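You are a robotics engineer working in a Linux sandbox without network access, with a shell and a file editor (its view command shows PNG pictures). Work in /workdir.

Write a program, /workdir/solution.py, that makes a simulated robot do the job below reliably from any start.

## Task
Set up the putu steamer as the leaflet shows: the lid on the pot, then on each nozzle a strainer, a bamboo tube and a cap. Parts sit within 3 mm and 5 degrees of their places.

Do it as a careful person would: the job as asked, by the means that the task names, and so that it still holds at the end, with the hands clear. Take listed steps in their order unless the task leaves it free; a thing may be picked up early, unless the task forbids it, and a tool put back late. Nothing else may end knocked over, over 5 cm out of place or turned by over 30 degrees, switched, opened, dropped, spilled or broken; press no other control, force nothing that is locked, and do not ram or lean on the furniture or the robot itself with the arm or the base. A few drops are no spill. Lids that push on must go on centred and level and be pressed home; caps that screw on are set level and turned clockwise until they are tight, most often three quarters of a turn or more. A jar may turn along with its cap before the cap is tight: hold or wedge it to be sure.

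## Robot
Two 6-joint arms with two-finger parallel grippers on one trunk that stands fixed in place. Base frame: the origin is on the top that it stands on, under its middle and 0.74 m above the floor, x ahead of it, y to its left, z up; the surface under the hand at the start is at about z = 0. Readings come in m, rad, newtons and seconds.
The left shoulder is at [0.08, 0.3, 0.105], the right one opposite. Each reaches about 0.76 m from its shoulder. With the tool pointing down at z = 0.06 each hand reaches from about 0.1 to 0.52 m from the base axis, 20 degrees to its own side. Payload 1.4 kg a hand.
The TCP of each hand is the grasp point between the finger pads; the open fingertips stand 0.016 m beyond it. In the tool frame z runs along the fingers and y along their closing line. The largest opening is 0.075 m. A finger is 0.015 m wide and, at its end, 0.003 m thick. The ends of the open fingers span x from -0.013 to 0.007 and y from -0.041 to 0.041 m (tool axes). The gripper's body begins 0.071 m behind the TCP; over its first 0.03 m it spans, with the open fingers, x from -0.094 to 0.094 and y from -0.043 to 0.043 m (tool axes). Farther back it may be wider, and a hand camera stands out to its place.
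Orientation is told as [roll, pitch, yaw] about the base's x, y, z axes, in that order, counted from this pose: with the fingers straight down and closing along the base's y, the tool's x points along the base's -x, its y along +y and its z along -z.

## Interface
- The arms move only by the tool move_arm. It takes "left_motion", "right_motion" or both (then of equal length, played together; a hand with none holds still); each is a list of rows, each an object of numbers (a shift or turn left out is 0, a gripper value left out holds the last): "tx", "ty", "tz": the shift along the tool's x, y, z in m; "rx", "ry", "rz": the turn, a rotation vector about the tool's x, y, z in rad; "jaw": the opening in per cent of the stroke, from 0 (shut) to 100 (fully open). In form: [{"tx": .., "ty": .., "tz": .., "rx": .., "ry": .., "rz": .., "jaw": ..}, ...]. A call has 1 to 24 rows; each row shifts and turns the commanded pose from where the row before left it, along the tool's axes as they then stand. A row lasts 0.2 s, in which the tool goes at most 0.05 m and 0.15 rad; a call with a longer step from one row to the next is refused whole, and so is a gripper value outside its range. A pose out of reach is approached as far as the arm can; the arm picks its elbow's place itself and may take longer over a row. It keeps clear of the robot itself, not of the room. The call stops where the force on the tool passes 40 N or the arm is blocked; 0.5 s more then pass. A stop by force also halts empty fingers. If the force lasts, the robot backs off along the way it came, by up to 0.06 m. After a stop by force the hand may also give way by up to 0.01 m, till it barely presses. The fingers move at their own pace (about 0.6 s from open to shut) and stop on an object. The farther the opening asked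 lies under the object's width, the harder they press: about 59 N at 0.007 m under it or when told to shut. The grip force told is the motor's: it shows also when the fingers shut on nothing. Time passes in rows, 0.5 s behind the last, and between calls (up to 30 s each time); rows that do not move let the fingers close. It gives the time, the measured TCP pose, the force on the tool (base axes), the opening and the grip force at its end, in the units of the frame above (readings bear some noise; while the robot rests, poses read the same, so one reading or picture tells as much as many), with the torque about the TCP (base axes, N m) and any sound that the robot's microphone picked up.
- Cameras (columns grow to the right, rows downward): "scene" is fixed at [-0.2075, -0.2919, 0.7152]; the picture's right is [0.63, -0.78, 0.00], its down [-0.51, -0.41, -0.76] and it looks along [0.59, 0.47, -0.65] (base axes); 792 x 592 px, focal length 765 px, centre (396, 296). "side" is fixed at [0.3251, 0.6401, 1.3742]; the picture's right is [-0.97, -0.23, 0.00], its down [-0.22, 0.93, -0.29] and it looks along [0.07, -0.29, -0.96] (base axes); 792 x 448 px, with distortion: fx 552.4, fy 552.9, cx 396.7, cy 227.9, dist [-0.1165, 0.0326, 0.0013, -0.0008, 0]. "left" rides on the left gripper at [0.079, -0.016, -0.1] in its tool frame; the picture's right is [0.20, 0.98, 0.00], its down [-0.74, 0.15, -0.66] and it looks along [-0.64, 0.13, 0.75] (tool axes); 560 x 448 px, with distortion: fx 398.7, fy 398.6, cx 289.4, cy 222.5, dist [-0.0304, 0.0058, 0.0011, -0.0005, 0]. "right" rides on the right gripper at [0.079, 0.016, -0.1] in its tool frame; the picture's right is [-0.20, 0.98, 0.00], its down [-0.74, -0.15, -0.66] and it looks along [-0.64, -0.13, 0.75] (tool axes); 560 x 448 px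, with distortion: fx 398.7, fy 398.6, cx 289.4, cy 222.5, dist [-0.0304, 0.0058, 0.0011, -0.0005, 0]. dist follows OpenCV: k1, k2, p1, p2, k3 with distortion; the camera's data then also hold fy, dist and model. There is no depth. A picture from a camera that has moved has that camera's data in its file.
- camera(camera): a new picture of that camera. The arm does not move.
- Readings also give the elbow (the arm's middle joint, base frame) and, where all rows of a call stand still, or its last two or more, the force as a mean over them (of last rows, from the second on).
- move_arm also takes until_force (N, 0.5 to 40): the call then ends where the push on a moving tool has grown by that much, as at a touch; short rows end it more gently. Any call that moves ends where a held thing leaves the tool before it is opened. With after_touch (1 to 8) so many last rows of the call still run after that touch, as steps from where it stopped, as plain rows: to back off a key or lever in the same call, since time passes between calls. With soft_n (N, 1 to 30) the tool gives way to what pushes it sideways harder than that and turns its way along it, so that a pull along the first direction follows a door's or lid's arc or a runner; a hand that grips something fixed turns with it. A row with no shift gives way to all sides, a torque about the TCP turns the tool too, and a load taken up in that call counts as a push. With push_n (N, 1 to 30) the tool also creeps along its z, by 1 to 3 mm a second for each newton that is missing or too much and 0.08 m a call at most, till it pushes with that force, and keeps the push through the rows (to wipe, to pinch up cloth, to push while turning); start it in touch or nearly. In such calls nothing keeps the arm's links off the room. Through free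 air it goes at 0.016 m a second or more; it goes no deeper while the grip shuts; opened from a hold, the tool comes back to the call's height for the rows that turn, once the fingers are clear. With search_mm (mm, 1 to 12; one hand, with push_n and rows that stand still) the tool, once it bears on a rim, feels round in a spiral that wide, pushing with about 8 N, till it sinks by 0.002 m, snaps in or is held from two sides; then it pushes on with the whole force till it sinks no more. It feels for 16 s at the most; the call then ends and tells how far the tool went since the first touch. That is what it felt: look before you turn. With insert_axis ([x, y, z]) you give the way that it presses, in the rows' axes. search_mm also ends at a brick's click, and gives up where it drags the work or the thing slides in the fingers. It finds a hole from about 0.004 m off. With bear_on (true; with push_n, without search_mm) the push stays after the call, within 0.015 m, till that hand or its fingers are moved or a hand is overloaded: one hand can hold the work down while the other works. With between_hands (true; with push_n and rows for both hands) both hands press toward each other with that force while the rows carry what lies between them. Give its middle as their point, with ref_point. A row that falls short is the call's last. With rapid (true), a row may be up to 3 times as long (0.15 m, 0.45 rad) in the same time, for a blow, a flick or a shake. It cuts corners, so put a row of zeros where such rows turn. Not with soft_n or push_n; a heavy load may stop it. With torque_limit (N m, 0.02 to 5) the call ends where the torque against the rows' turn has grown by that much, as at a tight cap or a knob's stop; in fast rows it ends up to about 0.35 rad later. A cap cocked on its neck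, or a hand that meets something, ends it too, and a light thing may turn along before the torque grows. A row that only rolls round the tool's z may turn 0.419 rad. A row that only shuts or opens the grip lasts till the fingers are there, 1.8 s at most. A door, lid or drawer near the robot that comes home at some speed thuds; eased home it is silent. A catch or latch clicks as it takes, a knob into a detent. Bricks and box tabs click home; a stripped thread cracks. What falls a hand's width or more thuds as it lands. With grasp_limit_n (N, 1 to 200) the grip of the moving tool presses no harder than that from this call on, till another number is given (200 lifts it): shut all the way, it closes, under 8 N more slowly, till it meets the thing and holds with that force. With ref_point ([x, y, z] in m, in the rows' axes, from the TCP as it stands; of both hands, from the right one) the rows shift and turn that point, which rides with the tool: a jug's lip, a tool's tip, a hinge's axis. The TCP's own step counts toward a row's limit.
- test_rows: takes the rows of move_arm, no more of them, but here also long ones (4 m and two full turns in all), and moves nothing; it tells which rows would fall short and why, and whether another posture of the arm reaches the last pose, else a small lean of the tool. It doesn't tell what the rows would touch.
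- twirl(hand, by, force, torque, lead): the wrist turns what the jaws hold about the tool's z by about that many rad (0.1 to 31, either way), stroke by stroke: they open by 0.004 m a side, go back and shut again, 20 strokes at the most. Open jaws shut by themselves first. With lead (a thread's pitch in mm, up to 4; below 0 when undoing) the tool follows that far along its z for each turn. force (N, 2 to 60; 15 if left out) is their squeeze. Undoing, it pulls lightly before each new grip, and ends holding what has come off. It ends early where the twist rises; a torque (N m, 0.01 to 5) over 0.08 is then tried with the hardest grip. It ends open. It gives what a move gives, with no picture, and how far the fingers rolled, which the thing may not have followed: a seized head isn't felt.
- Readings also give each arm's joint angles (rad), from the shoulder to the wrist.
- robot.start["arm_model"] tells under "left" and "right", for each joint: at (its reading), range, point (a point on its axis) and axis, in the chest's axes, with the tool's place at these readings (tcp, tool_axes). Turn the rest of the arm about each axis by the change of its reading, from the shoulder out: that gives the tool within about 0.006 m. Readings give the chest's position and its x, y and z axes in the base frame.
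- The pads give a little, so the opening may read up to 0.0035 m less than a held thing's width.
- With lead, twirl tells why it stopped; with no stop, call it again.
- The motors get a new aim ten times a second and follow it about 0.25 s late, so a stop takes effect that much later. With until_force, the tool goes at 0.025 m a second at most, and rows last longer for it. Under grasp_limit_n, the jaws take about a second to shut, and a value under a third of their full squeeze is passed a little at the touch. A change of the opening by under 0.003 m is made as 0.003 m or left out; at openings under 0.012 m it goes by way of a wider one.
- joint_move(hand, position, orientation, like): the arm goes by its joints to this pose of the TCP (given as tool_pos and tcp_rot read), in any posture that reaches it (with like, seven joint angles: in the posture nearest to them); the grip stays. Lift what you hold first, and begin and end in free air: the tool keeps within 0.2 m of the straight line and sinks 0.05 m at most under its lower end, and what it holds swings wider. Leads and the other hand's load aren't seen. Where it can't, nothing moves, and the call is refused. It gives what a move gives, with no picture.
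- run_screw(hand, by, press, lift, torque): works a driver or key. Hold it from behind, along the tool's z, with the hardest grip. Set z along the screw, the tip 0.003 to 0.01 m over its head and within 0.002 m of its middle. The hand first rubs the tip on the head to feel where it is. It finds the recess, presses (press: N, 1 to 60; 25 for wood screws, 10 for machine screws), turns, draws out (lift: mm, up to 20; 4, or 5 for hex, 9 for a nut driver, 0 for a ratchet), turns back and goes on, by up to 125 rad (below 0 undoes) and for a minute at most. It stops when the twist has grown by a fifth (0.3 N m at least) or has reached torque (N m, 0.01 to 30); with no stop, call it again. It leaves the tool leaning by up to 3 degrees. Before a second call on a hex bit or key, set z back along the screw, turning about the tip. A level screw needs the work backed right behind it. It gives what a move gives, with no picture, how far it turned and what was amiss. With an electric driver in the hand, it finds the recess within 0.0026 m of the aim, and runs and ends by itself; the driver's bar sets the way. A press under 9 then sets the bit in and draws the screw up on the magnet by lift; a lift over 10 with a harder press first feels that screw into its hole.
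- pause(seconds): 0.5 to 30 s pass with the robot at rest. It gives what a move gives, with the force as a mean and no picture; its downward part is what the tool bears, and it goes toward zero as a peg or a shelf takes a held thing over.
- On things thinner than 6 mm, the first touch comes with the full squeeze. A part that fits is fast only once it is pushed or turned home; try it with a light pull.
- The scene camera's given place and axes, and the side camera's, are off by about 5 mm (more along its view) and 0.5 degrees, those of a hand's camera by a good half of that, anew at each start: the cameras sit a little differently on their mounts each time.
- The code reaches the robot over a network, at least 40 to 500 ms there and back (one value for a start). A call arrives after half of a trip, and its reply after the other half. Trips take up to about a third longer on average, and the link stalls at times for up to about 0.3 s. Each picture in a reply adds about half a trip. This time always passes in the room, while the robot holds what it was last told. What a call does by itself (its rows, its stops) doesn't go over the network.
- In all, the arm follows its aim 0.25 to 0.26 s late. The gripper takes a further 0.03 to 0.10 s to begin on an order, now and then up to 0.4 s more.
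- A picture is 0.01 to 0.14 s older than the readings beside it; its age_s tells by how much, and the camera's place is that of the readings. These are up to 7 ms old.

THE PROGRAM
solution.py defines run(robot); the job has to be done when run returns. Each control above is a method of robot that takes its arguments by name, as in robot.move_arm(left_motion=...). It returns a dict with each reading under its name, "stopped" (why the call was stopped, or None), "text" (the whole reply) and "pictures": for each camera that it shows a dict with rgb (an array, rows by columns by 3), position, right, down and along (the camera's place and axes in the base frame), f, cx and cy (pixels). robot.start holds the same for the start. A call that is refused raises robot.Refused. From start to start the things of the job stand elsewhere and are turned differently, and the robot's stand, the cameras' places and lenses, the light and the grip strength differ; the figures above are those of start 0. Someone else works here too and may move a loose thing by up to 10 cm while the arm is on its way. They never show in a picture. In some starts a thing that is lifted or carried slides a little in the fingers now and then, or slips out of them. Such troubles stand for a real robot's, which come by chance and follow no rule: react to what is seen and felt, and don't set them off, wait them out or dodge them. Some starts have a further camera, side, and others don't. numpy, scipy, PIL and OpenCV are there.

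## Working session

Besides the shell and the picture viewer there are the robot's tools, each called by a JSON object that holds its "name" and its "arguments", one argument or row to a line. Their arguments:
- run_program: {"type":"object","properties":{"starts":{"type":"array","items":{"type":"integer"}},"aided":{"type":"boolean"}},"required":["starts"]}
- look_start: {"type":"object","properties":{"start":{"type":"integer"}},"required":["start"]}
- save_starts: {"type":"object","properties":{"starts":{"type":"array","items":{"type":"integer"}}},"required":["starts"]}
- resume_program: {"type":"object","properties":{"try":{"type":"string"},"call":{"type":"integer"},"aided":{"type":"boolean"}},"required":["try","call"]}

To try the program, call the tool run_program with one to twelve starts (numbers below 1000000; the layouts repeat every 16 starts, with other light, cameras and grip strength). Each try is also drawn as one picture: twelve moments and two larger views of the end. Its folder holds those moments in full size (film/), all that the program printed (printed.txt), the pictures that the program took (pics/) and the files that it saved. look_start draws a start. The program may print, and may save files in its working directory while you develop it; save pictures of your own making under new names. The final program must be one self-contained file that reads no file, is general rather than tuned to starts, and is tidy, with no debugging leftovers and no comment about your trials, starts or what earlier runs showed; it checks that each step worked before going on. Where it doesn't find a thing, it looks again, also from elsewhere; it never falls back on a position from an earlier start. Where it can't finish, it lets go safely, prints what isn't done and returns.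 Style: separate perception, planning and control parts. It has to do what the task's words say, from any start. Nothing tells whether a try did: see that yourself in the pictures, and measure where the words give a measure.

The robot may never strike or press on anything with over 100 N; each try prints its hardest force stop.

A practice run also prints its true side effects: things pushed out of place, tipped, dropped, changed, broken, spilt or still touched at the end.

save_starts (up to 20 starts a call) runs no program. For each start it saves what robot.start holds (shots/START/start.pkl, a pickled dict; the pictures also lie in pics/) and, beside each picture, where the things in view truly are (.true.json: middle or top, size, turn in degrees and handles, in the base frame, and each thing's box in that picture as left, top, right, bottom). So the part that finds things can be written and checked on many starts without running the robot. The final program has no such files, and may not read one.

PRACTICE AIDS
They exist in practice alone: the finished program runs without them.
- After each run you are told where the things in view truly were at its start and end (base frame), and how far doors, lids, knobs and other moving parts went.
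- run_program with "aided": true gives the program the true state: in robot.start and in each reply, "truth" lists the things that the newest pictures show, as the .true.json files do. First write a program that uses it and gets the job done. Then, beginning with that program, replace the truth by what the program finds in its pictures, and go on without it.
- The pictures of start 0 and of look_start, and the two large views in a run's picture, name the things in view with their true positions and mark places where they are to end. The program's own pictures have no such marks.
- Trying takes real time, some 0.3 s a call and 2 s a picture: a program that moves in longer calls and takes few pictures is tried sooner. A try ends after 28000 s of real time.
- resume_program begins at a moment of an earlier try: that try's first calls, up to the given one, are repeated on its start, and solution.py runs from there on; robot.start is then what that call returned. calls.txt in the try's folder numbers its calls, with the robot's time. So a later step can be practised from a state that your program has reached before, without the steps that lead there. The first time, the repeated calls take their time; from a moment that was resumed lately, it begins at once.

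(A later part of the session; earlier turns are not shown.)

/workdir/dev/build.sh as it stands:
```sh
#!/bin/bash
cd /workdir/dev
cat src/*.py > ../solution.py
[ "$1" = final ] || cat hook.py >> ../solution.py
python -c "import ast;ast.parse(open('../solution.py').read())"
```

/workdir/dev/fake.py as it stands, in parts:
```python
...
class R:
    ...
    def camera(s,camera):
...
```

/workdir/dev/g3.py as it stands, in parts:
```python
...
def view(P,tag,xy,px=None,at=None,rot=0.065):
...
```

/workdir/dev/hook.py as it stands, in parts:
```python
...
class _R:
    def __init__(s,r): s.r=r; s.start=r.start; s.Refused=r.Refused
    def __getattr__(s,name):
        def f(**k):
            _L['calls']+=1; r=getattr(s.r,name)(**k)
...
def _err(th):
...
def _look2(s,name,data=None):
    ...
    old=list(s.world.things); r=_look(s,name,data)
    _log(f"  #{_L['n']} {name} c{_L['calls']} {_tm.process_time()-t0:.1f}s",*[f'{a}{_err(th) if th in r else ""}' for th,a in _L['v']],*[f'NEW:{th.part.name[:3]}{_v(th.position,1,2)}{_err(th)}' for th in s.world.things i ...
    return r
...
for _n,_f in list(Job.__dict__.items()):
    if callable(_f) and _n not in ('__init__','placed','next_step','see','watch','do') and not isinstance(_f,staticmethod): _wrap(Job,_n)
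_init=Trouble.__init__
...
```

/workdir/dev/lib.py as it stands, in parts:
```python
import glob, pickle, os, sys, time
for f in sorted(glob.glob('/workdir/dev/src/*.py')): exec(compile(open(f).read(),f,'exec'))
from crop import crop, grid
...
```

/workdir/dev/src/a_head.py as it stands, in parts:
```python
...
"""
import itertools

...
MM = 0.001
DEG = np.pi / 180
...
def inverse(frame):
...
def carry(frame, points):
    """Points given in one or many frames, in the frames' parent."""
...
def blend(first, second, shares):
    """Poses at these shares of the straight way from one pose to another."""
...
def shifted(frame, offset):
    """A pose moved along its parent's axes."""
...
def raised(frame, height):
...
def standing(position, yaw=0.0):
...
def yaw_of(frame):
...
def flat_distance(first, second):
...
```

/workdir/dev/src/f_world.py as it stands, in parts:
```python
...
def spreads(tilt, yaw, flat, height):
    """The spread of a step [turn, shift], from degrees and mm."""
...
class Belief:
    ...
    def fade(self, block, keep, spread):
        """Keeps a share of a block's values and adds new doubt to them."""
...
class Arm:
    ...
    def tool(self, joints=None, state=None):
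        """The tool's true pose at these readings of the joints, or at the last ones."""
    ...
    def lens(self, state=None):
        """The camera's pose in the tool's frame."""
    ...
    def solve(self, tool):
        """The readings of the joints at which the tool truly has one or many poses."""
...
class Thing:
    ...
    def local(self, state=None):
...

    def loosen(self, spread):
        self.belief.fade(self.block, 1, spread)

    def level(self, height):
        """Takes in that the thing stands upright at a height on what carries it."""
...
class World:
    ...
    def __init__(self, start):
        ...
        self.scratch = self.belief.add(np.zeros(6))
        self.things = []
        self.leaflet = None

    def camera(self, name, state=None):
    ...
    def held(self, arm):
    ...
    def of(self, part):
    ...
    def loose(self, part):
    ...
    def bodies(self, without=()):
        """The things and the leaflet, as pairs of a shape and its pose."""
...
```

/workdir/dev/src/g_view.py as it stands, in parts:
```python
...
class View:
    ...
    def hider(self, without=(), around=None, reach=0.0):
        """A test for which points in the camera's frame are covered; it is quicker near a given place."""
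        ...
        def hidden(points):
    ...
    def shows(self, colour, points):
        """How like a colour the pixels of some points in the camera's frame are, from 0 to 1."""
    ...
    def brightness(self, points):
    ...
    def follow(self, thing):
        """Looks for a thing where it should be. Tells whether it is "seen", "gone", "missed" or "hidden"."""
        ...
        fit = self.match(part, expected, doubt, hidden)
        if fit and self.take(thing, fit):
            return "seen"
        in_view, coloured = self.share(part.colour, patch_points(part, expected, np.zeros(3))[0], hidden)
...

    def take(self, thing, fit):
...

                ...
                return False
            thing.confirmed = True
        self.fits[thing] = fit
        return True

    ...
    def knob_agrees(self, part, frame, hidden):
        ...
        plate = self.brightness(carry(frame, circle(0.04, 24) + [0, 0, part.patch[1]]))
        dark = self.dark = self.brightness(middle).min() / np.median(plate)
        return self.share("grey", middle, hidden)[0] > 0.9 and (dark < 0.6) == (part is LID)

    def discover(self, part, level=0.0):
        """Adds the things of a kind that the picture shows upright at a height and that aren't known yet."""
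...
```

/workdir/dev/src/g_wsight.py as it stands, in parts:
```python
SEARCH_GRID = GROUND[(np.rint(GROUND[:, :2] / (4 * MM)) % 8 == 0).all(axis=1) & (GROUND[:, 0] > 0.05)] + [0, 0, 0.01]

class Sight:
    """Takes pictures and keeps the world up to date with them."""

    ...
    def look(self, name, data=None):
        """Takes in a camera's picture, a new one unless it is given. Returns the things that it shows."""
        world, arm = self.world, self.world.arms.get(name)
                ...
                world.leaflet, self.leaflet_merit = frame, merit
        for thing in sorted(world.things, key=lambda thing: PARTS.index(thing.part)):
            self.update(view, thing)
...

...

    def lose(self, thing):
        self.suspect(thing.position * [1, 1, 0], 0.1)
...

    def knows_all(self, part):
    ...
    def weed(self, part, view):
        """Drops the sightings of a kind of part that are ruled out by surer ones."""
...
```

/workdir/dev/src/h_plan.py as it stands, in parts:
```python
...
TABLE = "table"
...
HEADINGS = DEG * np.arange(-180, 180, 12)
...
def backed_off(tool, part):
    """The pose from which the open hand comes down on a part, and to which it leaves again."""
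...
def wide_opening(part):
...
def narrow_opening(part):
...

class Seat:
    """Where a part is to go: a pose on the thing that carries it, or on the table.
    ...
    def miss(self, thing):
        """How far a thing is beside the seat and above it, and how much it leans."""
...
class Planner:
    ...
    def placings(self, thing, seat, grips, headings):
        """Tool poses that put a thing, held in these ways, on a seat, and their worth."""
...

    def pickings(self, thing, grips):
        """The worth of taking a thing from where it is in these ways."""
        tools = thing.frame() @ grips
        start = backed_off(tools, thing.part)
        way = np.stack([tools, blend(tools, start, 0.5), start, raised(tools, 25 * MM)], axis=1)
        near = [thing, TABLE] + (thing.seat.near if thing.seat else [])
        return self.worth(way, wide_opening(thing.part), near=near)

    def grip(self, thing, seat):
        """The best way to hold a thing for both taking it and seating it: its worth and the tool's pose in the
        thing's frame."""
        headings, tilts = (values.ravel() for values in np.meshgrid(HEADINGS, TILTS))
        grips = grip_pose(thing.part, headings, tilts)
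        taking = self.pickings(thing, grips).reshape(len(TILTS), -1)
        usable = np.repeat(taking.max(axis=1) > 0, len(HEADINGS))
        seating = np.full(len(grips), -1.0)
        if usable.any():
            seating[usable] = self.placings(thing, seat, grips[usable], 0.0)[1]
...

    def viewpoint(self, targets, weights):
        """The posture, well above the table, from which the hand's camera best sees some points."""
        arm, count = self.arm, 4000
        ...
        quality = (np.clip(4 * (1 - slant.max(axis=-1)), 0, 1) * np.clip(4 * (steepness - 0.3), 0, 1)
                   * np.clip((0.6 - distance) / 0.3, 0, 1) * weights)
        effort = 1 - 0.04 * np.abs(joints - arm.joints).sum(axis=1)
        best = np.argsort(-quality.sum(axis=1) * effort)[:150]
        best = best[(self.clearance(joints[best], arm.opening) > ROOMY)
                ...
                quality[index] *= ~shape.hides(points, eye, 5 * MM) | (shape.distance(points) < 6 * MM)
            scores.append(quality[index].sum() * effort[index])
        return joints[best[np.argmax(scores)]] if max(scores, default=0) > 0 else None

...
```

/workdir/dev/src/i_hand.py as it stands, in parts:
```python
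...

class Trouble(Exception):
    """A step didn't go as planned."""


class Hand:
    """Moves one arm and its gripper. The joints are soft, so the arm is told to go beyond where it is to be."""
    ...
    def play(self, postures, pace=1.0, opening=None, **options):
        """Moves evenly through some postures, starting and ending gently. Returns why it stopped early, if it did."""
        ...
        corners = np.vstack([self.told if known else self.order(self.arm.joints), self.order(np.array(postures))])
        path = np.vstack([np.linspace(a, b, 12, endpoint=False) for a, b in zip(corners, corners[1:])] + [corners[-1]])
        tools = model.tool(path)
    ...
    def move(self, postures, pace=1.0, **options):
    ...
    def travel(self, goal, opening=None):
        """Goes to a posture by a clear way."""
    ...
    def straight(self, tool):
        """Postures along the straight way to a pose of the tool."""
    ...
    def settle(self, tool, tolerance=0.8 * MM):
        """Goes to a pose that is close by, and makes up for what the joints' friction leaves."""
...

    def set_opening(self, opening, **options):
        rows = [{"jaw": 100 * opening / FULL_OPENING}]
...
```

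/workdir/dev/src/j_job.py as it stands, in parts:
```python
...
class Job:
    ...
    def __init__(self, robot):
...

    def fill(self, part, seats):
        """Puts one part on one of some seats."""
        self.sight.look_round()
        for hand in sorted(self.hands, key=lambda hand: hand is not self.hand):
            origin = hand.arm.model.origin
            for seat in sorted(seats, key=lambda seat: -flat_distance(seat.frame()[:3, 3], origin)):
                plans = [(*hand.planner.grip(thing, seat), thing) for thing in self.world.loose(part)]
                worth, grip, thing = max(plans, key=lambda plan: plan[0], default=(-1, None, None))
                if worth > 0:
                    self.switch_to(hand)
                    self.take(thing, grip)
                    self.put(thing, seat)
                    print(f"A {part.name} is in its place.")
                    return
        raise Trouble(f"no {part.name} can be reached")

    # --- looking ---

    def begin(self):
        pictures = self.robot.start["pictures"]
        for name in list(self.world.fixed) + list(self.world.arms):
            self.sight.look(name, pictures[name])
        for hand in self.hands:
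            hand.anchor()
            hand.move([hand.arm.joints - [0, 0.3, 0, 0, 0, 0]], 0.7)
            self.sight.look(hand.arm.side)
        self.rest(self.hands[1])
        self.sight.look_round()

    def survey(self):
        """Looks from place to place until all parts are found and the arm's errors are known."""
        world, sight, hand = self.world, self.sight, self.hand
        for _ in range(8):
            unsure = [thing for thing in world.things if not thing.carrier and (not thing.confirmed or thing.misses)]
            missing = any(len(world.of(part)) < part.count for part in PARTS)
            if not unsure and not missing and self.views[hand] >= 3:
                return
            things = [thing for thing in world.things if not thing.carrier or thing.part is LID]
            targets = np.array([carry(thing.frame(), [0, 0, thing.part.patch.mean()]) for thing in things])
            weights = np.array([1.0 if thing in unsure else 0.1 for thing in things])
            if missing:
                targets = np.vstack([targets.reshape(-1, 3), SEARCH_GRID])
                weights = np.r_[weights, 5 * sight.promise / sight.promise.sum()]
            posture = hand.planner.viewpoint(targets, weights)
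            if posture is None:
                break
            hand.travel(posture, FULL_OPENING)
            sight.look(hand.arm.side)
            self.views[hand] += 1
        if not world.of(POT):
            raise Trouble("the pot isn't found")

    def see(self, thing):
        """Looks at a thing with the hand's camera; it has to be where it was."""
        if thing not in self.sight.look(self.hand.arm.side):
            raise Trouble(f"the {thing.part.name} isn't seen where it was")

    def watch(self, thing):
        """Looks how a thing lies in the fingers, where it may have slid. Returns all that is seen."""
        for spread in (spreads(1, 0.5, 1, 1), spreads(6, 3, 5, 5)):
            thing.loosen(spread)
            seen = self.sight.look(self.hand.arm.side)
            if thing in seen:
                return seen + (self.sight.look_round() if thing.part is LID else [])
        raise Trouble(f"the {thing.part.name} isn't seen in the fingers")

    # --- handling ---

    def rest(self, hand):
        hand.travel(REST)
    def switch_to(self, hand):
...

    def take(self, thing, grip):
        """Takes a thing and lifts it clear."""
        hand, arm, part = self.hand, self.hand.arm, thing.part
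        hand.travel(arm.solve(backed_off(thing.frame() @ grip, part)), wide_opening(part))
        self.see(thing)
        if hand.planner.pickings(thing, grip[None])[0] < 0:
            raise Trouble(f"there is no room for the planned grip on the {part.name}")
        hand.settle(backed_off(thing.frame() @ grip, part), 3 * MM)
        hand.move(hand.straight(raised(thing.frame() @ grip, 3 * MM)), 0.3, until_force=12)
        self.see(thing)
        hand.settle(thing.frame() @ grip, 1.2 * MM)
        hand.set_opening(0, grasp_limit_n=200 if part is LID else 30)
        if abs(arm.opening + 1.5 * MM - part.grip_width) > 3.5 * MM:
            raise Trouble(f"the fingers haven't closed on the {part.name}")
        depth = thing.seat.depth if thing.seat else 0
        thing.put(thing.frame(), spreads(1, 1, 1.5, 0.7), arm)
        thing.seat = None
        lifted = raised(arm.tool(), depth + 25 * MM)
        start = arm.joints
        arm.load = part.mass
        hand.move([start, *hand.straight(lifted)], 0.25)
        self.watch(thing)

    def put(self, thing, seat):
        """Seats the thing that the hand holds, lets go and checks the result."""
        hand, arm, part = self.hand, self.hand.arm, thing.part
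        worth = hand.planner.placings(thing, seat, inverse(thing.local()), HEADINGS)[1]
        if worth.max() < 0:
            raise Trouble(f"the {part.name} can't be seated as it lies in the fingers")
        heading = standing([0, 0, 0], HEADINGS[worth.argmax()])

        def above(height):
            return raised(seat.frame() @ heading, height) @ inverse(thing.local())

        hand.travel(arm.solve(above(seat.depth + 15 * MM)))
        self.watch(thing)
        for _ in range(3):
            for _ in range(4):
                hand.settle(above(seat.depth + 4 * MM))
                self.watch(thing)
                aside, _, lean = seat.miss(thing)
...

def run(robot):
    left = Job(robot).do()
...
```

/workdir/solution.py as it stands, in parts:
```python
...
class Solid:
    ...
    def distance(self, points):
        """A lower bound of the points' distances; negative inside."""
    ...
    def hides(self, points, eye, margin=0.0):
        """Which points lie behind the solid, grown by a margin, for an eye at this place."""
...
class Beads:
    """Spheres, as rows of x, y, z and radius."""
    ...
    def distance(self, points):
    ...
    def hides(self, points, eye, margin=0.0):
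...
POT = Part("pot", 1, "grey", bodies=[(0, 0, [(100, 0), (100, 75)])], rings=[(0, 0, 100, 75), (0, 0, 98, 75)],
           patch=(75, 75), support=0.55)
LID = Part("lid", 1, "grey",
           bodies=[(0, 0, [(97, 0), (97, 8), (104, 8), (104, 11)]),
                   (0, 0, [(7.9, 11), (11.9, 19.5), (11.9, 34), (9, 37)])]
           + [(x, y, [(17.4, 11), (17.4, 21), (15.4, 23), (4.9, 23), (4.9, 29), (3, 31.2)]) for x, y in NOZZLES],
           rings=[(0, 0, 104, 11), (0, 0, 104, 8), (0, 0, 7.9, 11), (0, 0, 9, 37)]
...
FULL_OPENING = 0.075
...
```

View /workdir/v/a.png

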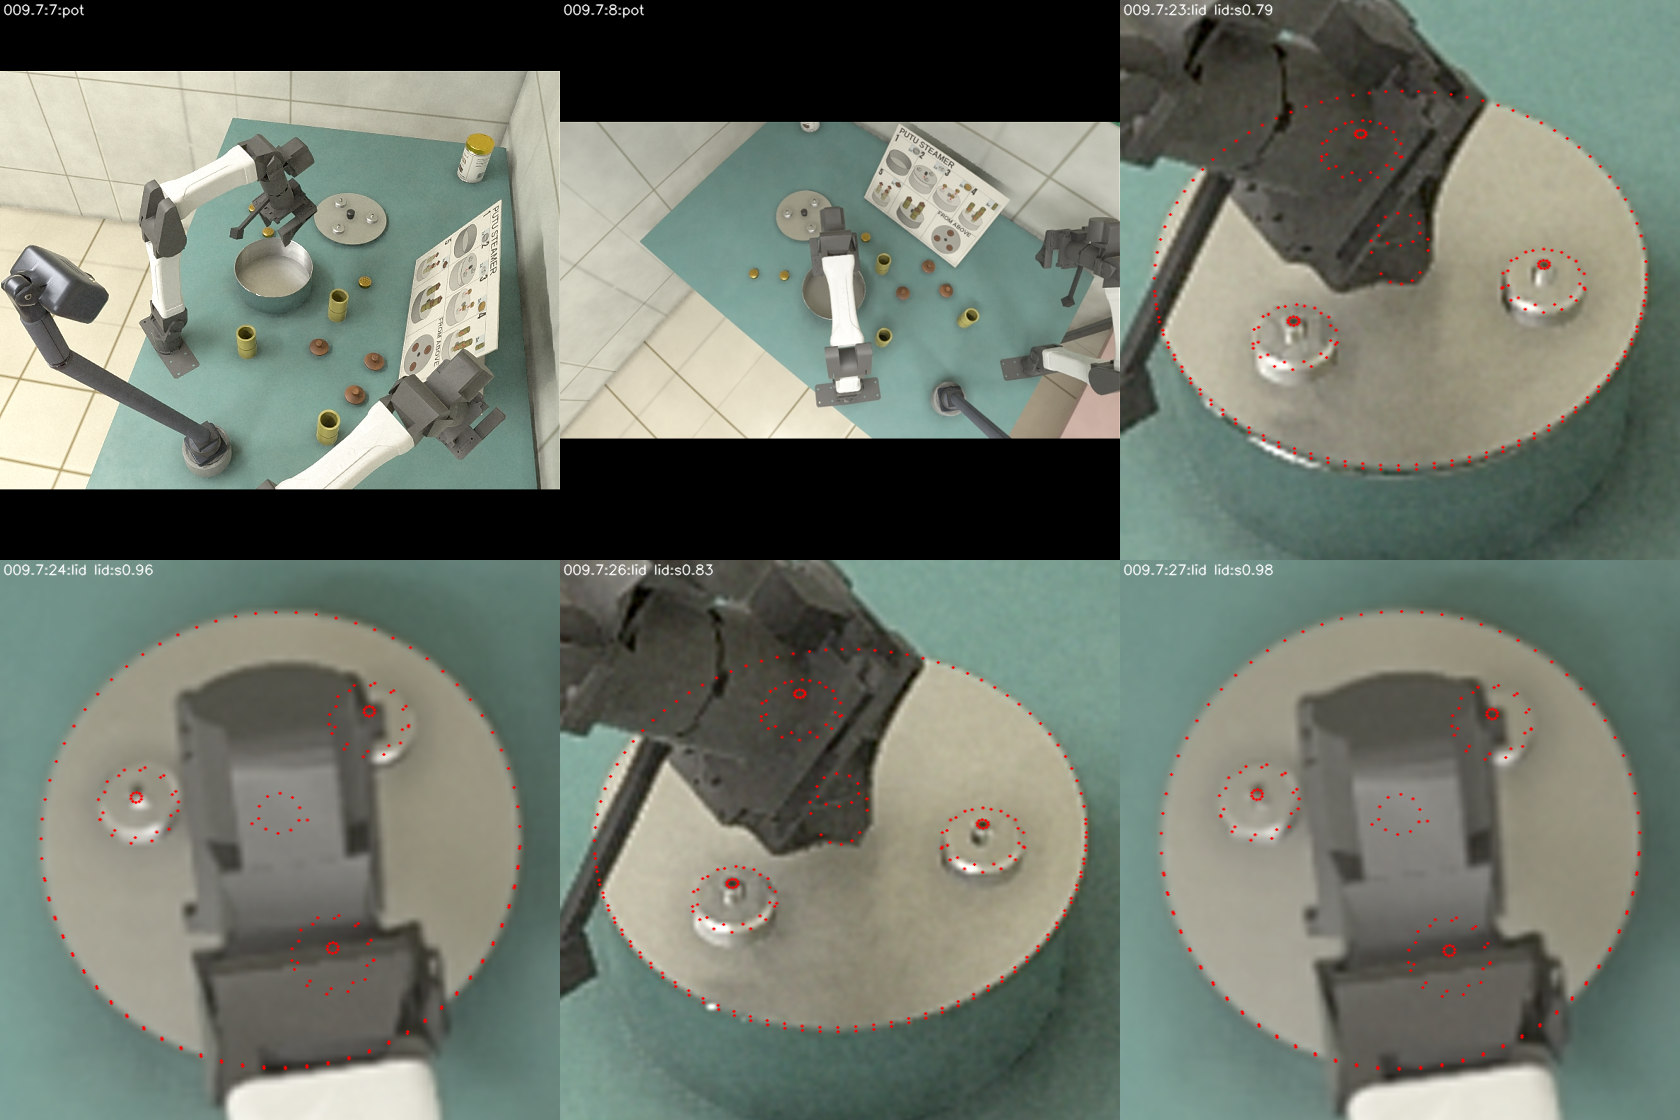

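```bash
cd /workdir/dev; cat > ed.py <<'E'
def sub(f,a,b):
    f='/workdir/dev/'+(f if '/' in f or f=='hook.py' else 'src/'+f); s=open(f).read(); assert s.count(a)==1,(f,a,s.count(a)); open(f,'w').write(s.replace(a,b))
def span(f,a,z,b):
    f='/workdir/dev/'+(f if '/' in f or f=='hook.py' else 'src/'+f); s=open(f).read(); assert s.count(a)==1,(f,a,s.count(a)); i=s.index(a); j=s.index(z,i+1) if z else len(s); open(f,'w').write(s[:i]+b+s[j:])
E
python - <<'E'
from ed import *
sub('g_view.py','dark = self.dark = self.brightness(middle).min() / np.median(plate)','dark = self.brightness(middle).min() / (np.median(plate) + 1)')
sub('g_view.py','''        if fit and self.take(thing, fit):
            return "seen"''','''        if fit and (thing.confirmed or fit.support > part.support + 0.1) and self.take(thing, fit):
            return "seen"''')
span('g_wsight.py','''        for thing in sorted(world.things''','    def lose(','''        verdicts = {thing: self.update(view, thing) for thing in sorted(world.things, key=rank)}
        for part in PARTS:
            if not self.knows_all(part):
                view.discover(part)
            self.weed(part, view)
        ground = carry(inverse(view.camera()), SEARCH_GRID)
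        self.promise *= 1 - (0.7 if arm else 0.2) * view.share("table", ground[:, None], view.hider())[0] * (
            np.linalg.norm(ground, axis=1) < (0.5 if arm else 2))
        return verdicts

    def look_round(self):
        """Looks through all fixed cameras."""
        for name in self.world.fixed:
            self.look(name)

    def update(self, view, thing):
        """Follows a thing; where it doesn't fit, it may have been pushed a little or have slid in the fingers."""
        verdict = view.follow(thing)
        if verdict == "missed" and view.arm:
            self.world.belief.fade(view.arm.offsets, 1, np.full(6, 0.1 * DEG))
            yaw = 20 if thing.part.period else 0
            thing.loosen(spreads(7, yaw, 5, 5) if thing.carrier else spreads(0, yaw, 8, 0))
            verdict = view.follow(thing)
        if verdict == "seen" and (view.arm or not thing.carrier):
            thing.misses = 0
        elif verdict in ("missed", "gone"):
            thing.misses += 1
            if not thing.carrier and (verdict == "gone" or thing.misses > 3):
                self.lose(thing)
        return verdict

''')
sub('g_wsight.py','Returns the things that it shows.','Returns a verdict on each thing.')
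sub('g_wsight.py','''class Sight:''','''def rank(thing):
    return PARTS.index(thing.part)


class Sight:''')
# planner
span('h_plan.py','    def pickings(','    def grip(','''    def pickings(self, thing, grips):
        """The worth of taking a thing from where it is in these ways; the camera should keep it in sight."""
        tools = thing.frame() @ grips
        start = backed_off(tools, thing.part)
        way = np.stack([tools, blend(tools, start, 0.5), start, raised(tools, 25 * MM)], axis=1)
        near = [TABLE] + [other for other in self.world.things
                          if other.part.distance(carry(inverse(other.frame()), thing.position)) < 12 * MM]
        scores = self.worth(way, wide_opening(thing.part), near=near)
        top = carry(thing.frame(), [0, 0, thing.part.height])
        for poses, gain in ((start, 0.6), (tools, 0.3)):
            lenses, blocked = (poses @ self.arm.lens())[:, :3, 3], np.zeros(len(grips), bool)
            for shape, frame in self.world.bodies(near):
                blocked |= shape.hides(carry(inverse(frame), lenses), carry(inverse(frame), top), 8 * MM)
            scores += gain * (~blocked & (scores > 0))
        return scores

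''')
sub('h_plan.py','''        """The posture, well above the table, from which the hand's camera best sees some points."""''','''        """The posture, well above the table, from which the hand's camera best sees some points, and how well
        it sees each of them."""''')
sub('h_plan.py',''' / 0.3, 0, 1) * weights)''',''' / 0.3, 0, 1))''')
sub('h_plan.py','-quality.sum(axis=1) * effort)[:150]','-quality @ weights * effort)[:400]')
sub('h_plan.py','''            scores.append(quality[index].sum() * effort[index])
        return joints[best[np.argmax(scores)]] if max(scores, default=0) > 0 else None''','''            scores.append(quality[index] @ weights * effort[index])
        if max(scores, default=0) <= 0:
            raise Trouble(f"the {arm.side} hand finds no place to look from")
        return joints[best[np.argmax(scores)]], quality[best[np.argmax(scores)]]''')
sub('h_plan.py','''    def viewpoint(''','''    def free_seats(self, thing, toward):
        """Free places on the table for a thing, the nearest to a point first. They lie among the places
        where things have stood, and so on the table top."""
        hull = ConvexHull(np.array(self.world.footprints)[:, :2], qhull_options="QJ").equations
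        places = SEARCH_GRID[(SEARCH_GRID[:, :2] @ hull[:, :2].T + hull[:, 2]).max(axis=1) < 0]
        room = np.min([shape.distance(carry(inverse(frame), places)) for shape, frame in self.world.bodies([thing])]
                      + [Beads(STAND_BEADS).distance(places)], axis=0) - thing.part.radius
        order = np.argsort(np.linalg.norm(places - toward, axis=1) - 3 * np.minimum(room, 0.06))
        return [Seat(None, standing(places[index] * [1, 1, 0])) for index in order if room[index] > 15 * MM]

    def viewpoint(''')
sub('h_plan.py','''class Seat:''','''class Trouble(Exception):
    """A step can't be done, or didn't go as planned."""


class Seat:''')
sub('i_hand.py','''class Trouble(Exception):
    """A step didn't go as planned."""


''','')
sub('f_world.py','''        self.things = []
''','''        self.things = []
        self.footprints = [arm.model.origin for arm in self.arms.values()]
''')
sub('g_view.py','''            thing.confirmed = True
''','''            if not thing.confirmed:
                self.world.footprints.append(thing.position)
            thing.confirmed = True
''')
sub('i_hand.py','''    def set_opening(''','''    def wiggle(self, tool, reach):
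        """Circles level about a pose, outwards and back, so that a part on a rim finds its way in."""
        shares = np.linspace(0, 1, 25)[1:]
        radii = reach * np.minimum(1, 4 * np.minimum(shares, 1 - shares))
        offsets = radii[:, None] * carry(standing([0, 0, 0], 4 * np.pi * shares), [1, 0, 0])
        self.move(self.arm.solve(shifted(tool, offsets)), 0.12)

    def set_opening(''')
sub('i_hand.py','np.linspace(a, b, 12, endpoint=False)','np.linspace(a, b, 12, endpoint=False)')
span('j_job.py','    def fill(','    # --- looking','''    def fill(self, part, seats):
        """Puts one part on one of some seats, or else on a place from which it can be brought there."""
        self.sight.look_round()
        plan = self.direct_plan(self.world.loose(part), seats) or self.relay_plan(self.world.loose(part), seats)
        if not plan:
            raise Trouble(f"no {part.name} can be reached")
        hand, thing, grip, seat = plan
        self.switch_to(hand)
        self.take(thing, grip)
        self.put(thing, seat)
        print(f"A {part.name} is in its place." if seat.base else f"A {part.name} is set down within reach.")

    def direct_plan(self, things, seats):
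        """A hand, a thing, a grip and a seat that go together; the hand at work and the far seats come first."""
        for hand in sorted(self.hands, key=lambda hand: hand is not self.hand):
            origin = hand.arm.model.origin
            for seat in sorted(seats, key=lambda seat: -flat_distance(seat.frame()[:3, 3], origin)):
                plans = [(*hand.planner.grip(thing, seat), thing) for thing in things]
                worth, grip, thing = max(plans, key=lambda plan: plan[0], default=(-1, None, None))
                if worth > 0:
                    return hand, thing, grip, seat
        return None

    def relay_plan(self, things, seats):
        """A plan that moves a thing to a place on the table from which there is a direct plan."""
        for thing in things:
            for spot in self.hand.planner.free_seats(thing, (thing.position + seats[0].frame()[:3, 3]) / 2)[:60:3]:
                plan = self.direct_plan([thing], [spot])
                if plan:
                    with thing.imagined(spot.frame()):
                        if self.direct_plan([thing], seats):
                            return plan
        return None

''')
sub('f_world.py','''    def loosen(self''','''    @contextlib.contextmanager
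    def imagined(self, frame):
        """Lets a loose thing have another pose for a while."""
        anchor = self.anchor
        self.anchor = frame @ inverse(self.local()) @ anchor
        try:
            yield
        finally:
            self.anchor = anchor

    def loosen(self''')
sub('a_head.py','import itertools','import contextlib\nimport itertools')
span('j_job.py','    def survey(','    # --- handling','''    def survey(self):
        """Looks from place to place until all parts are found and the arm's errors are known."""
        world, sight, hand = self.world, self.sight, self.hand
        interest = {}
        for _ in range(8):
            things = [thing for thing in world.things if not thing.carrier or thing.part is LID]
            unsure = [not thing.carrier and (not thing.confirmed or thing.misses > 0) for thing in things]
            missing = any(len(world.of(part)) < part.count for part in PARTS)
            if not any(unsure) and not missing and self.views[hand] >= 3:
                return
            targets = np.vstack([SEARCH_GRID] + [carry(thing.frame(), [0, 0, thing.part.patch[1]]) for thing in things])
            weights = [(1.0 if doubt else 0.15) * interest.get(thing, 1) for thing, doubt in zip(things, unsure)]
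            posture, quality = hand.planner.viewpoint(
                targets, np.r_[5 * missing * sight.promise / sight.promise.sum(), weights])
            sight.promise *= 1 - 0.7 * quality[:len(SEARCH_GRID)]
            for thing, share in zip(things, quality[len(SEARCH_GRID):]):
                interest[thing] = interest.get(thing, 1) * (1 - 0.7 * share)
            hand.travel(posture, FULL_OPENING)
            sight.look(hand.arm.side)
            self.views[hand] += 1
            if missing:
                sight.look_round()
        if not world.of(POT):
            raise Trouble("the pot isn't found")

    def check(self, thing):
        """Looks with the hand's camera; a thing has to be where it was, unless it is hidden. Tells which it is."""
        verdict = self.sight.look(self.hand.arm.side).get(thing)
        if verdict not in ("seen", "hidden") or thing not in self.world.things:
            raise Trouble(f"the {thing.part.name} isn't where it was")
        return verdict == "seen"

    def watch(self, thing):
        """Looks how a thing lies in the fingers, where it may have slid."""
        thing.loosen(spreads(1, 0.5, 1, 1))
        seen = self.check(thing)
        if thing.part is LID or not seen:
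            self.sight.look_round()

''')
span('j_job.py','    def take(','def run(','''    def take(self, thing, grip):
        """Takes a thing and lifts it clear."""
        hand, arm, part = self.hand, self.hand.arm, thing.part
        hand.travel(arm.solve(backed_off(thing.frame() @ grip, part)), wide_opening(part))
        if not self.check(thing):
            self.sight.look_round()
        if thing not in self.world.things or hand.planner.pickings(thing, grip[None])[0] < 0:
            raise Trouble(f"the planned grip on the {part.name} doesn't fit any more")
        hand.settle(backed_off(thing.frame() @ grip, part), 3 * MM)
        hand.move(hand.straight(raised(thing.frame() @ grip, 3 * MM)), 0.3, until_force=12)
        self.check(thing)
        hand.settle(thing.frame() @ grip, 1.2 * MM)
        hand.set_opening(0, grasp_limit_n=200 if part is LID else 30)
        if not self.grips(thing):
            raise Trouble(f"the fingers haven't closed on the {part.name}")
        lifted = hand.straight(raised(arm.tool(), (thing.seat.depth if thing.seat else 0) + 25 * MM))
        thing.put(thing.frame(), spreads(1, 1, 1.5, 0.7), arm)
        thing.seat, arm.load = None, part.mass
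        hand.move([arm.joints, *lifted], 0.25)
        self.watch(thing)

    def grips(self, thing):
        return abs(self.hand.arm.opening + 1.5 * MM - thing.part.grip_width) < 3.5 * MM

    def put(self, thing, seat):
        """Seats the thing that the hand holds, lets go and checks the result."""
        hand, arm, part = self.hand, self.hand.arm, thing.part
        worth = hand.planner.placings(thing, seat, inverse(thing.local()), HEADINGS)[1]
        if worth.max() < 0:
            raise Trouble(f"the {part.name} can't be seated as it lies in the fingers")
        heading = standing([0, 0, 0], HEADINGS[worth.argmax()])

        def above(height):
            return raised(seat.frame() @ heading, height) @ inverse(thing.local())

        def sunk():
            self.watch(thing)
            return seat.miss(thing)[1] < 2.3 * MM

        hand.travel(arm.solve(above(seat.depth + 15 * MM)))
        self.watch(thing)
        for reach in MM * np.array([5, 7, 10] if part is LID else [3, 4, 5]):
            for _ in range(4 if seat.base else 1):
                hand.settle(above(seat.depth + 4 * MM))
                self.watch(thing)
                aside, _, lean = seat.miss(thing)
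                if aside < 1.2 * MM and lean < 1.2 * DEG:
                    break
            hand.move(hand.straight(above(-3 * MM)), 0.12)
            if sunk():
                return self.release(thing, seat)
            hand.wiggle(above(-3 * MM), reach)
            if sunk():
                return self.release(thing, seat)
            hand.move(hand.straight(raised(arm.tool(), 10 * MM)), 0.2)
        raise Trouble(f"the {part.name} doesn't go into its seat")

    def release(self, thing, seat):
        """Lets go of a thing on its seat, backs off and checks how it sits."""
        hand, arm, part = self.hand, self.hand.arm, thing.part
        arm.load = 0.0
        if part is LID:
            hand.move([arm.joints], 0.2)
        hand.set_opening(narrow_opening(part))
        frame = seat.frame() @ standing([0, 0, 0], yaw_of(inverse(seat.frame()) @ thing.frame()))
        thing.put(frame, spreads(3, 15 if part.period else 0.01, 2.5, 3), seat.base)
        hand.move(hand.straight(backed_off(arm.tool(), part)), 0.3)
        self.check(thing)
        aside, height, lean = seat.miss(thing)
        if height > 2.5 * MM or lean > (1.2 if part is LID else 4) * DEG or seat.base and aside > 3.5 * MM:
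            raise Trouble(f"the {part.name} doesn't sit right")
        thing.level(seat.offset[2, 3])
        thing.seat = seat if seat.base else None

    def set_down(self, thing):
        """Puts the thing that the hand holds on a free place of the table."""
        planner = self.hand.planner
        for seat in planner.free_seats(thing, thing.position):
            if planner.placings(thing, seat, inverse(thing.local()), HEADINGS)[1].max() > 1.5:
                return self.put(thing, seat)
        raise Trouble(f"there is no place to set the {thing.part.name} down")

    def recover(self):
        """Brings the hand back to free air, empty."""
        hand, arm = self.hand, self.hand.arm
        thing = self.world.held(arm)
        if thing and self.grips(thing):
            self.set_down(thing)
            return
        if thing:
            self.sight.lose(thing)
            arm.load = 0.0
        for thing in self.world.things:
            if thing.carrier and not thing.seat:
                thing.put(thing.frame(), spreads(3, 3, 3, 3))
        hand.set_opening(max(arm.opening, 0.06))
        hand.play(hand.straight(backed_off(arm.tool(), STRAINER)), 0.3)
        self.sight.look(arm.side)
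        self.sight.look_round()


''')
sub('hook.py',"('__init__','placed','next_step','see','watch','do')","('__init__','placed','next_step','check','watch','do','grips','direct_plan','survey','switch_to')")
sub('hook.py',"{_err(th) if th in r else \"\"}","{_err(th) if r.get(th)==\"seen\" else \"\"}")
sub('hook.py',"    def __init__(s,r): s.r=r; s.start=r.start; s.Refused=r.Refused","""    def __init__(s,r):
        s.r=r; s.start=r.start; s.Refused=r.Refused
        if _NOSIDE: s.start=dict(r.start,pictures={k:v for k,v in r.start['pictures'].items() if k!='side'})""")
sub('hook.py',"_L={'f'","_NOSIDE=False\n_L={'f'")
E
sed -i 's/^python -c/[ "$1" = noside ] \&\& sed -i "s\/^_NOSIDE=False\/_NOSIDE=True\/" ..\/solution.py\npython -c/' build.sh; ./build.sh; python fake.py 4 3 2>&1 | tail -3; cut -c1-150 /tmp/fake/log.txt | grep -v "^ *File\|^ *[~^]" | tail -12
```

```text
  #11 side c13 2.2s lid:0.64 str:0.93 NEW:tub[0.50 0.18 0.00] NEW:cap[0.36 0.04 0.00] DEL:tub[0.49 0.20 0.00] DEL:cap[0.35 0.06 0.00]
    c14 0s l m5 at[213.8 84.9 157.6] t6 err[-0.0 0.0 0.0] F[0 0 0] gap75.0 
Traceback (most recent call last):
SystemExit
```

```bash
cd /workdir/dev; wc -l src/*.py hook.py; cat build.sh; cat src/j_job.py
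```

```text
   116 src/a_head.py
   168 src/b_parts.py
   135 src/c_arm.py
   244 src/d_track.py
   222 src/f_world.py
   264 src/g_view.py
    81 src/g_wsight.py
   256 src/h_plan.py
   115 src/i_hand.py
   264 src/j_job.py
    77 hook.py
  1942 total
#!/bin/bash
cd /workdir/dev
cat src/*.py > ../solution.py
[ "$1" = final ] || cat hook.py >> ../solution.py
[ "$1" = noside ] && sed -i "s/^_NOSIDE=False/_NOSIDE=True/" ../solution.py
python -c "import ast;ast.parse(open('../solution.py').read())"


# ======================================================================================================
# The job
# ======================================================================================================

REST = np.array([0, -0.3, 1.6, 1.2, np.pi / 2, 0])
STEP_LIMIT = 14


class Job:
    """Works through the leaflet's steps, going by what is seen to be in place."""

    def __init__(self, robot):
        self.robot = robot
        self.world = World(robot.start)
        self.sight = Sight(robot, self.world)
        self.hands = [Hand(robot, self.world, arm) for arm in self.world.arms.values()]
        self.hand = self.hands[0]
        self.views = {hand: 0 for hand in self.hands}

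    # --- the order of work ---

    def do(self):
        """Tells what is left undone, if anything is."""
        self.begin()
        for _ in range(STEP_LIMIT):
            try:
                self.survey()
                part, seats = self.next_step()
                if not part:
                    self.rest(self.hand)
                    return None
                self.fill(part, seats)
            except Trouble as trouble:
                print("Trouble:", trouble)
                self.recover()
        return "something"

    def placed(self, part, nozzle=None):
        return next((thing for thing in self.world.of(part) if thing.seat and thing.seat.nozzle == nozzle), None)

    def next_step(self):
        """The kind of part that comes next, and the seats that still lack one."""
        pot, lid = self.world.of(POT)[0], self.placed(LID)
        if not lid:
            return LID, [Seat(pot, standing([0, 0, 67 * MM]), 8 * MM)]
        for part in (STRAINER, TUBE, CAP):
            seats = []
            for nozzle, (x, y) in enumerate(MM * NOZZLES):
                if self.placed(part, nozzle):
                    continue
                if part is STRAINER:
                    seats.append(Seat(lid, standing([x, y, 23 * MM]), 8 * MM, [pot], nozzle))
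                elif part is TUBE:
                    around = [pot, self.placed(STRAINER, nozzle)]
                    seats.append(Seat(lid, standing([x, y, 11 * MM]), 25 * MM, around, nozzle))
                else:
                    seats.append(Seat(self.placed(TUBE, nozzle), standing([0, 0, 72 * MM]), 8 * MM, [], nozzle))
            if seats:
                return part, seats
        return None, []

    def fill(self, part, seats):
        """Puts one part on one of some seats, or else on a place from which it can be brought there."""
        self.sight.look_round()
        plan = self.direct_plan(self.world.loose(part), seats) or self.relay_plan(self.world.loose(part), seats)
        if not plan:
            raise Trouble(f"no {part.name} can be reached")
        hand, thing, grip, seat = plan
        self.switch_to(hand)
        self.take(thing, grip)
        self.put(thing, seat)
        print(f"A {part.name} is in its place." if seat.base else f"A {part.name} is set down within reach.")

    def direct_plan(self, things, seats):
        """A hand, a thing, a grip and a seat that go together; the hand at work and the far seats come first."""
        for hand in sorted(self.hands, key=lambda hand: hand is not self.hand):
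            origin = hand.arm.model.origin
            for seat in sorted(seats, key=lambda seat: -flat_distance(seat.frame()[:3, 3], origin)):
                plans = [(*hand.planner.grip(thing, seat), thing) for thing in things]
                worth, grip, thing = max(plans, key=lambda plan: plan[0], default=(-1, None, None))
                if worth > 0:
                    return hand, thing, grip, seat
        return None

    def relay_plan(self, things, seats):
        """A plan that moves a thing to a place on the table from which there is a direct plan."""
        for thing in things:
            for spot in self.hand.planner.free_seats(thing, (thing.position + seats[0].frame()[:3, 3]) / 2)[:60:3]:
                plan = self.direct_plan([thing], [spot])
                if plan:
                    with thing.imagined(spot.frame()):
                        if self.direct_plan([thing], seats):
                            return plan
        return None

    # --- looking ---

    def begin(self):
        pictures = self.robot.start["pictures"]
        for name in list(self.world.fixed) + list(self.world.arms):
            self.sight.look(name, pictures[name])
        for hand in self.hands:
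            hand.anchor()
            hand.move([hand.arm.joints - [0, 0.3, 0, 0, 0, 0]], 0.7)
            self.sight.look(hand.arm.side)
        self.rest(self.hands[1])
        self.sight.look_round()

    def survey(self):
        """Looks from place to place until all parts are found and the arm's errors are known."""
        world, sight, hand = self.world, self.sight, self.hand
        interest = {}
        for _ in range(8):
            things = [thing for thing in world.things if not thing.carrier or thing.part is LID]
            unsure = [not thing.carrier and (not thing.confirmed or thing.misses > 0) for thing in things]
            missing = any(len(world.of(part)) < part.count for part in PARTS)
            if not any(unsure) and not missing and self.views[hand] >= 3:
                return
            targets = np.vstack([SEARCH_GRID] + [carry(thing.frame(), [0, 0, thing.part.patch[1]]) for thing in things])
            weights = [(1.0 if doubt else 0.15) * interest.get(thing, 1) for thing, doubt in zip(things, unsure)]
            posture, quality = hand.planner.viewpoint(
                targets, np.r_[5 * missing * sight.promise / sight.promise.sum(), weights])
            sight.promise *= 1 - 0.7 * quality[:len(SEARCH_GRID)]
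            for thing, share in zip(things, quality[len(SEARCH_GRID):]):
                interest[thing] = interest.get(thing, 1) * (1 - 0.7 * share)
            hand.travel(posture, FULL_OPENING)
            sight.look(hand.arm.side)
            self.views[hand] += 1
            if missing:
                sight.look_round()
        if not world.of(POT):
            raise Trouble("the pot isn't found")

    def check(self, thing):
        """Looks with the hand's camera; a thing has to be where it was, unless it is hidden. Tells which it is."""
        verdict = self.sight.look(self.hand.arm.side).get(thing)
        if verdict not in ("seen", "hidden") or thing not in self.world.things:
            raise Trouble(f"the {thing.part.name} isn't where it was")
        return verdict == "seen"

    def watch(self, thing):
        """Looks how a thing lies in the fingers, where it may have slid."""
        thing.loosen(spreads(1, 0.5, 1, 1))
        seen = self.check(thing)
        if thing.part is LID or not seen:
            self.sight.look_round()

    # --- handling ---

    def rest(self, hand):
        hand.travel(REST)

    def switch_to(self, hand):
        if hand is not self.hand:
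            self.rest(self.hand)
            self.hand = hand
            self.survey()

    def take(self, thing, grip):
        """Takes a thing and lifts it clear."""
        hand, arm, part = self.hand, self.hand.arm, thing.part
        hand.travel(arm.solve(backed_off(thing.frame() @ grip, part)), wide_opening(part))
        if not self.check(thing):
            self.sight.look_round()
        if thing not in self.world.things or hand.planner.pickings(thing, grip[None])[0] < 0:
            raise Trouble(f"the planned grip on the {part.name} doesn't fit any more")
        hand.settle(backed_off(thing.frame() @ grip, part), 3 * MM)
        hand.move(hand.straight(raised(thing.frame() @ grip, 3 * MM)), 0.3, until_force=12)
        self.check(thing)
        hand.settle(thing.frame() @ grip, 1.2 * MM)
        hand.set_opening(0, grasp_limit_n=200 if part is LID else 30)
        if not self.grips(thing):
            raise Trouble(f"the fingers haven't closed on the {part.name}")
        lifted = hand.straight(raised(arm.tool(), (thing.seat.depth if thing.seat else 0) + 25 * MM))
        thing.put(thing.frame(), spreads(1, 1, 1.5, 0.7), arm)
        thing.seat, arm.load = None, part.mass
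        hand.move([arm.joints, *lifted], 0.25)
        self.watch(thing)

    def grips(self, thing):
        return abs(self.hand.arm.opening + 1.5 * MM - thing.part.grip_width) < 3.5 * MM

    def put(self, thing, seat):
        """Seats the thing that the hand holds, lets go and checks the result."""
        hand, arm, part = self.hand, self.hand.arm, thing.part
        worth = hand.planner.placings(thing, seat, inverse(thing.local()), HEADINGS)[1]
        if worth.max() < 0:
            raise Trouble(f"the {part.name} can't be seated as it lies in the fingers")
        heading = standing([0, 0, 0], HEADINGS[worth.argmax()])

        def above(height):
            return raised(seat.frame() @ heading, height) @ inverse(thing.local())

        def sunk():
            self.watch(thing)
            return seat.miss(thing)[1] < 2.3 * MM

        hand.travel(arm.solve(above(seat.depth + 15 * MM)))
        self.watch(thing)
        for reach in MM * np.array([5, 7, 10] if part is LID else [3, 4, 5]):
            for _ in range(4 if seat.base else 1):
                hand.settle(above(seat.depth + 4 * MM))
                self.watch(thing)
                aside, _, lean = seat.miss(thing)
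                if aside < 1.2 * MM and lean < 1.2 * DEG:
                    break
            hand.move(hand.straight(above(-3 * MM)), 0.12)
            if sunk():
                return self.release(thing, seat)
            hand.wiggle(above(-3 * MM), reach)
            if sunk():
                return self.release(thing, seat)
            hand.move(hand.straight(raised(arm.tool(), 10 * MM)), 0.2)
        raise Trouble(f"the {part.name} doesn't go into its seat")

    def release(self, thing, seat):
        """Lets go of a thing on its seat, backs off and checks how it sits."""
        hand, arm, part = self.hand, self.hand.arm, thing.part
        arm.load = 0.0
        if part is LID:
            hand.move([arm.joints], 0.2)
        hand.set_opening(narrow_opening(part))
        frame = seat.frame() @ standing([0, 0, 0], yaw_of(inverse(seat.frame()) @ thing.frame()))
        thing.put(frame, spreads(3, 15 if part.period else 0.01, 2.5, 3), seat.base)
        hand.move(hand.straight(backed_off(arm.tool(), part)), 0.3)
        self.check(thing)
        aside, height, lean = seat.miss(thing)
        if height > 2.5 * MM or lean > (1.2 if part is LID else 4) * DEG or seat.base and aside > 3.5 * MM:
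            raise Trouble(f"the {part.name} doesn't sit right")
        thing.level(seat.offset[2, 3])
        thing.seat = seat if seat.base else None

    def set_down(self, thing):
        """Puts the thing that the hand holds on a free place of the table."""
        planner = self.hand.planner
        for seat in planner.free_seats(thing, thing.position):
            if planner.placings(thing, seat, inverse(thing.local()), HEADINGS)[1].max() > 1.5:
                return self.put(thing, seat)
        raise Trouble(f"there is no place to set the {thing.part.name} down")

    def recover(self):
        """Brings the hand back to free air, empty."""
        hand, arm = self.hand, self.hand.arm
        thing = self.world.held(arm)
        if thing and self.grips(thing):
            self.set_down(thing)
            return
        if thing:
            self.sight.lose(thing)
            arm.load = 0.0
        for thing in self.world.things:
            if thing.carrier and not thing.seat:
                thing.put(thing.frame(), spreads(3, 3, 3, 3))
        hand.set_opening(max(arm.opening, 0.06))
        hand.play(hand.straight(backed_off(arm.tool(), STRAINER)), 0.3)
        self.sight.look(arm.side)
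        self.sight.look_round()


def run(robot):
    left = Job(robot).do()
    print(f"Not done: {left}." if left else "The steamer is set up.")
```

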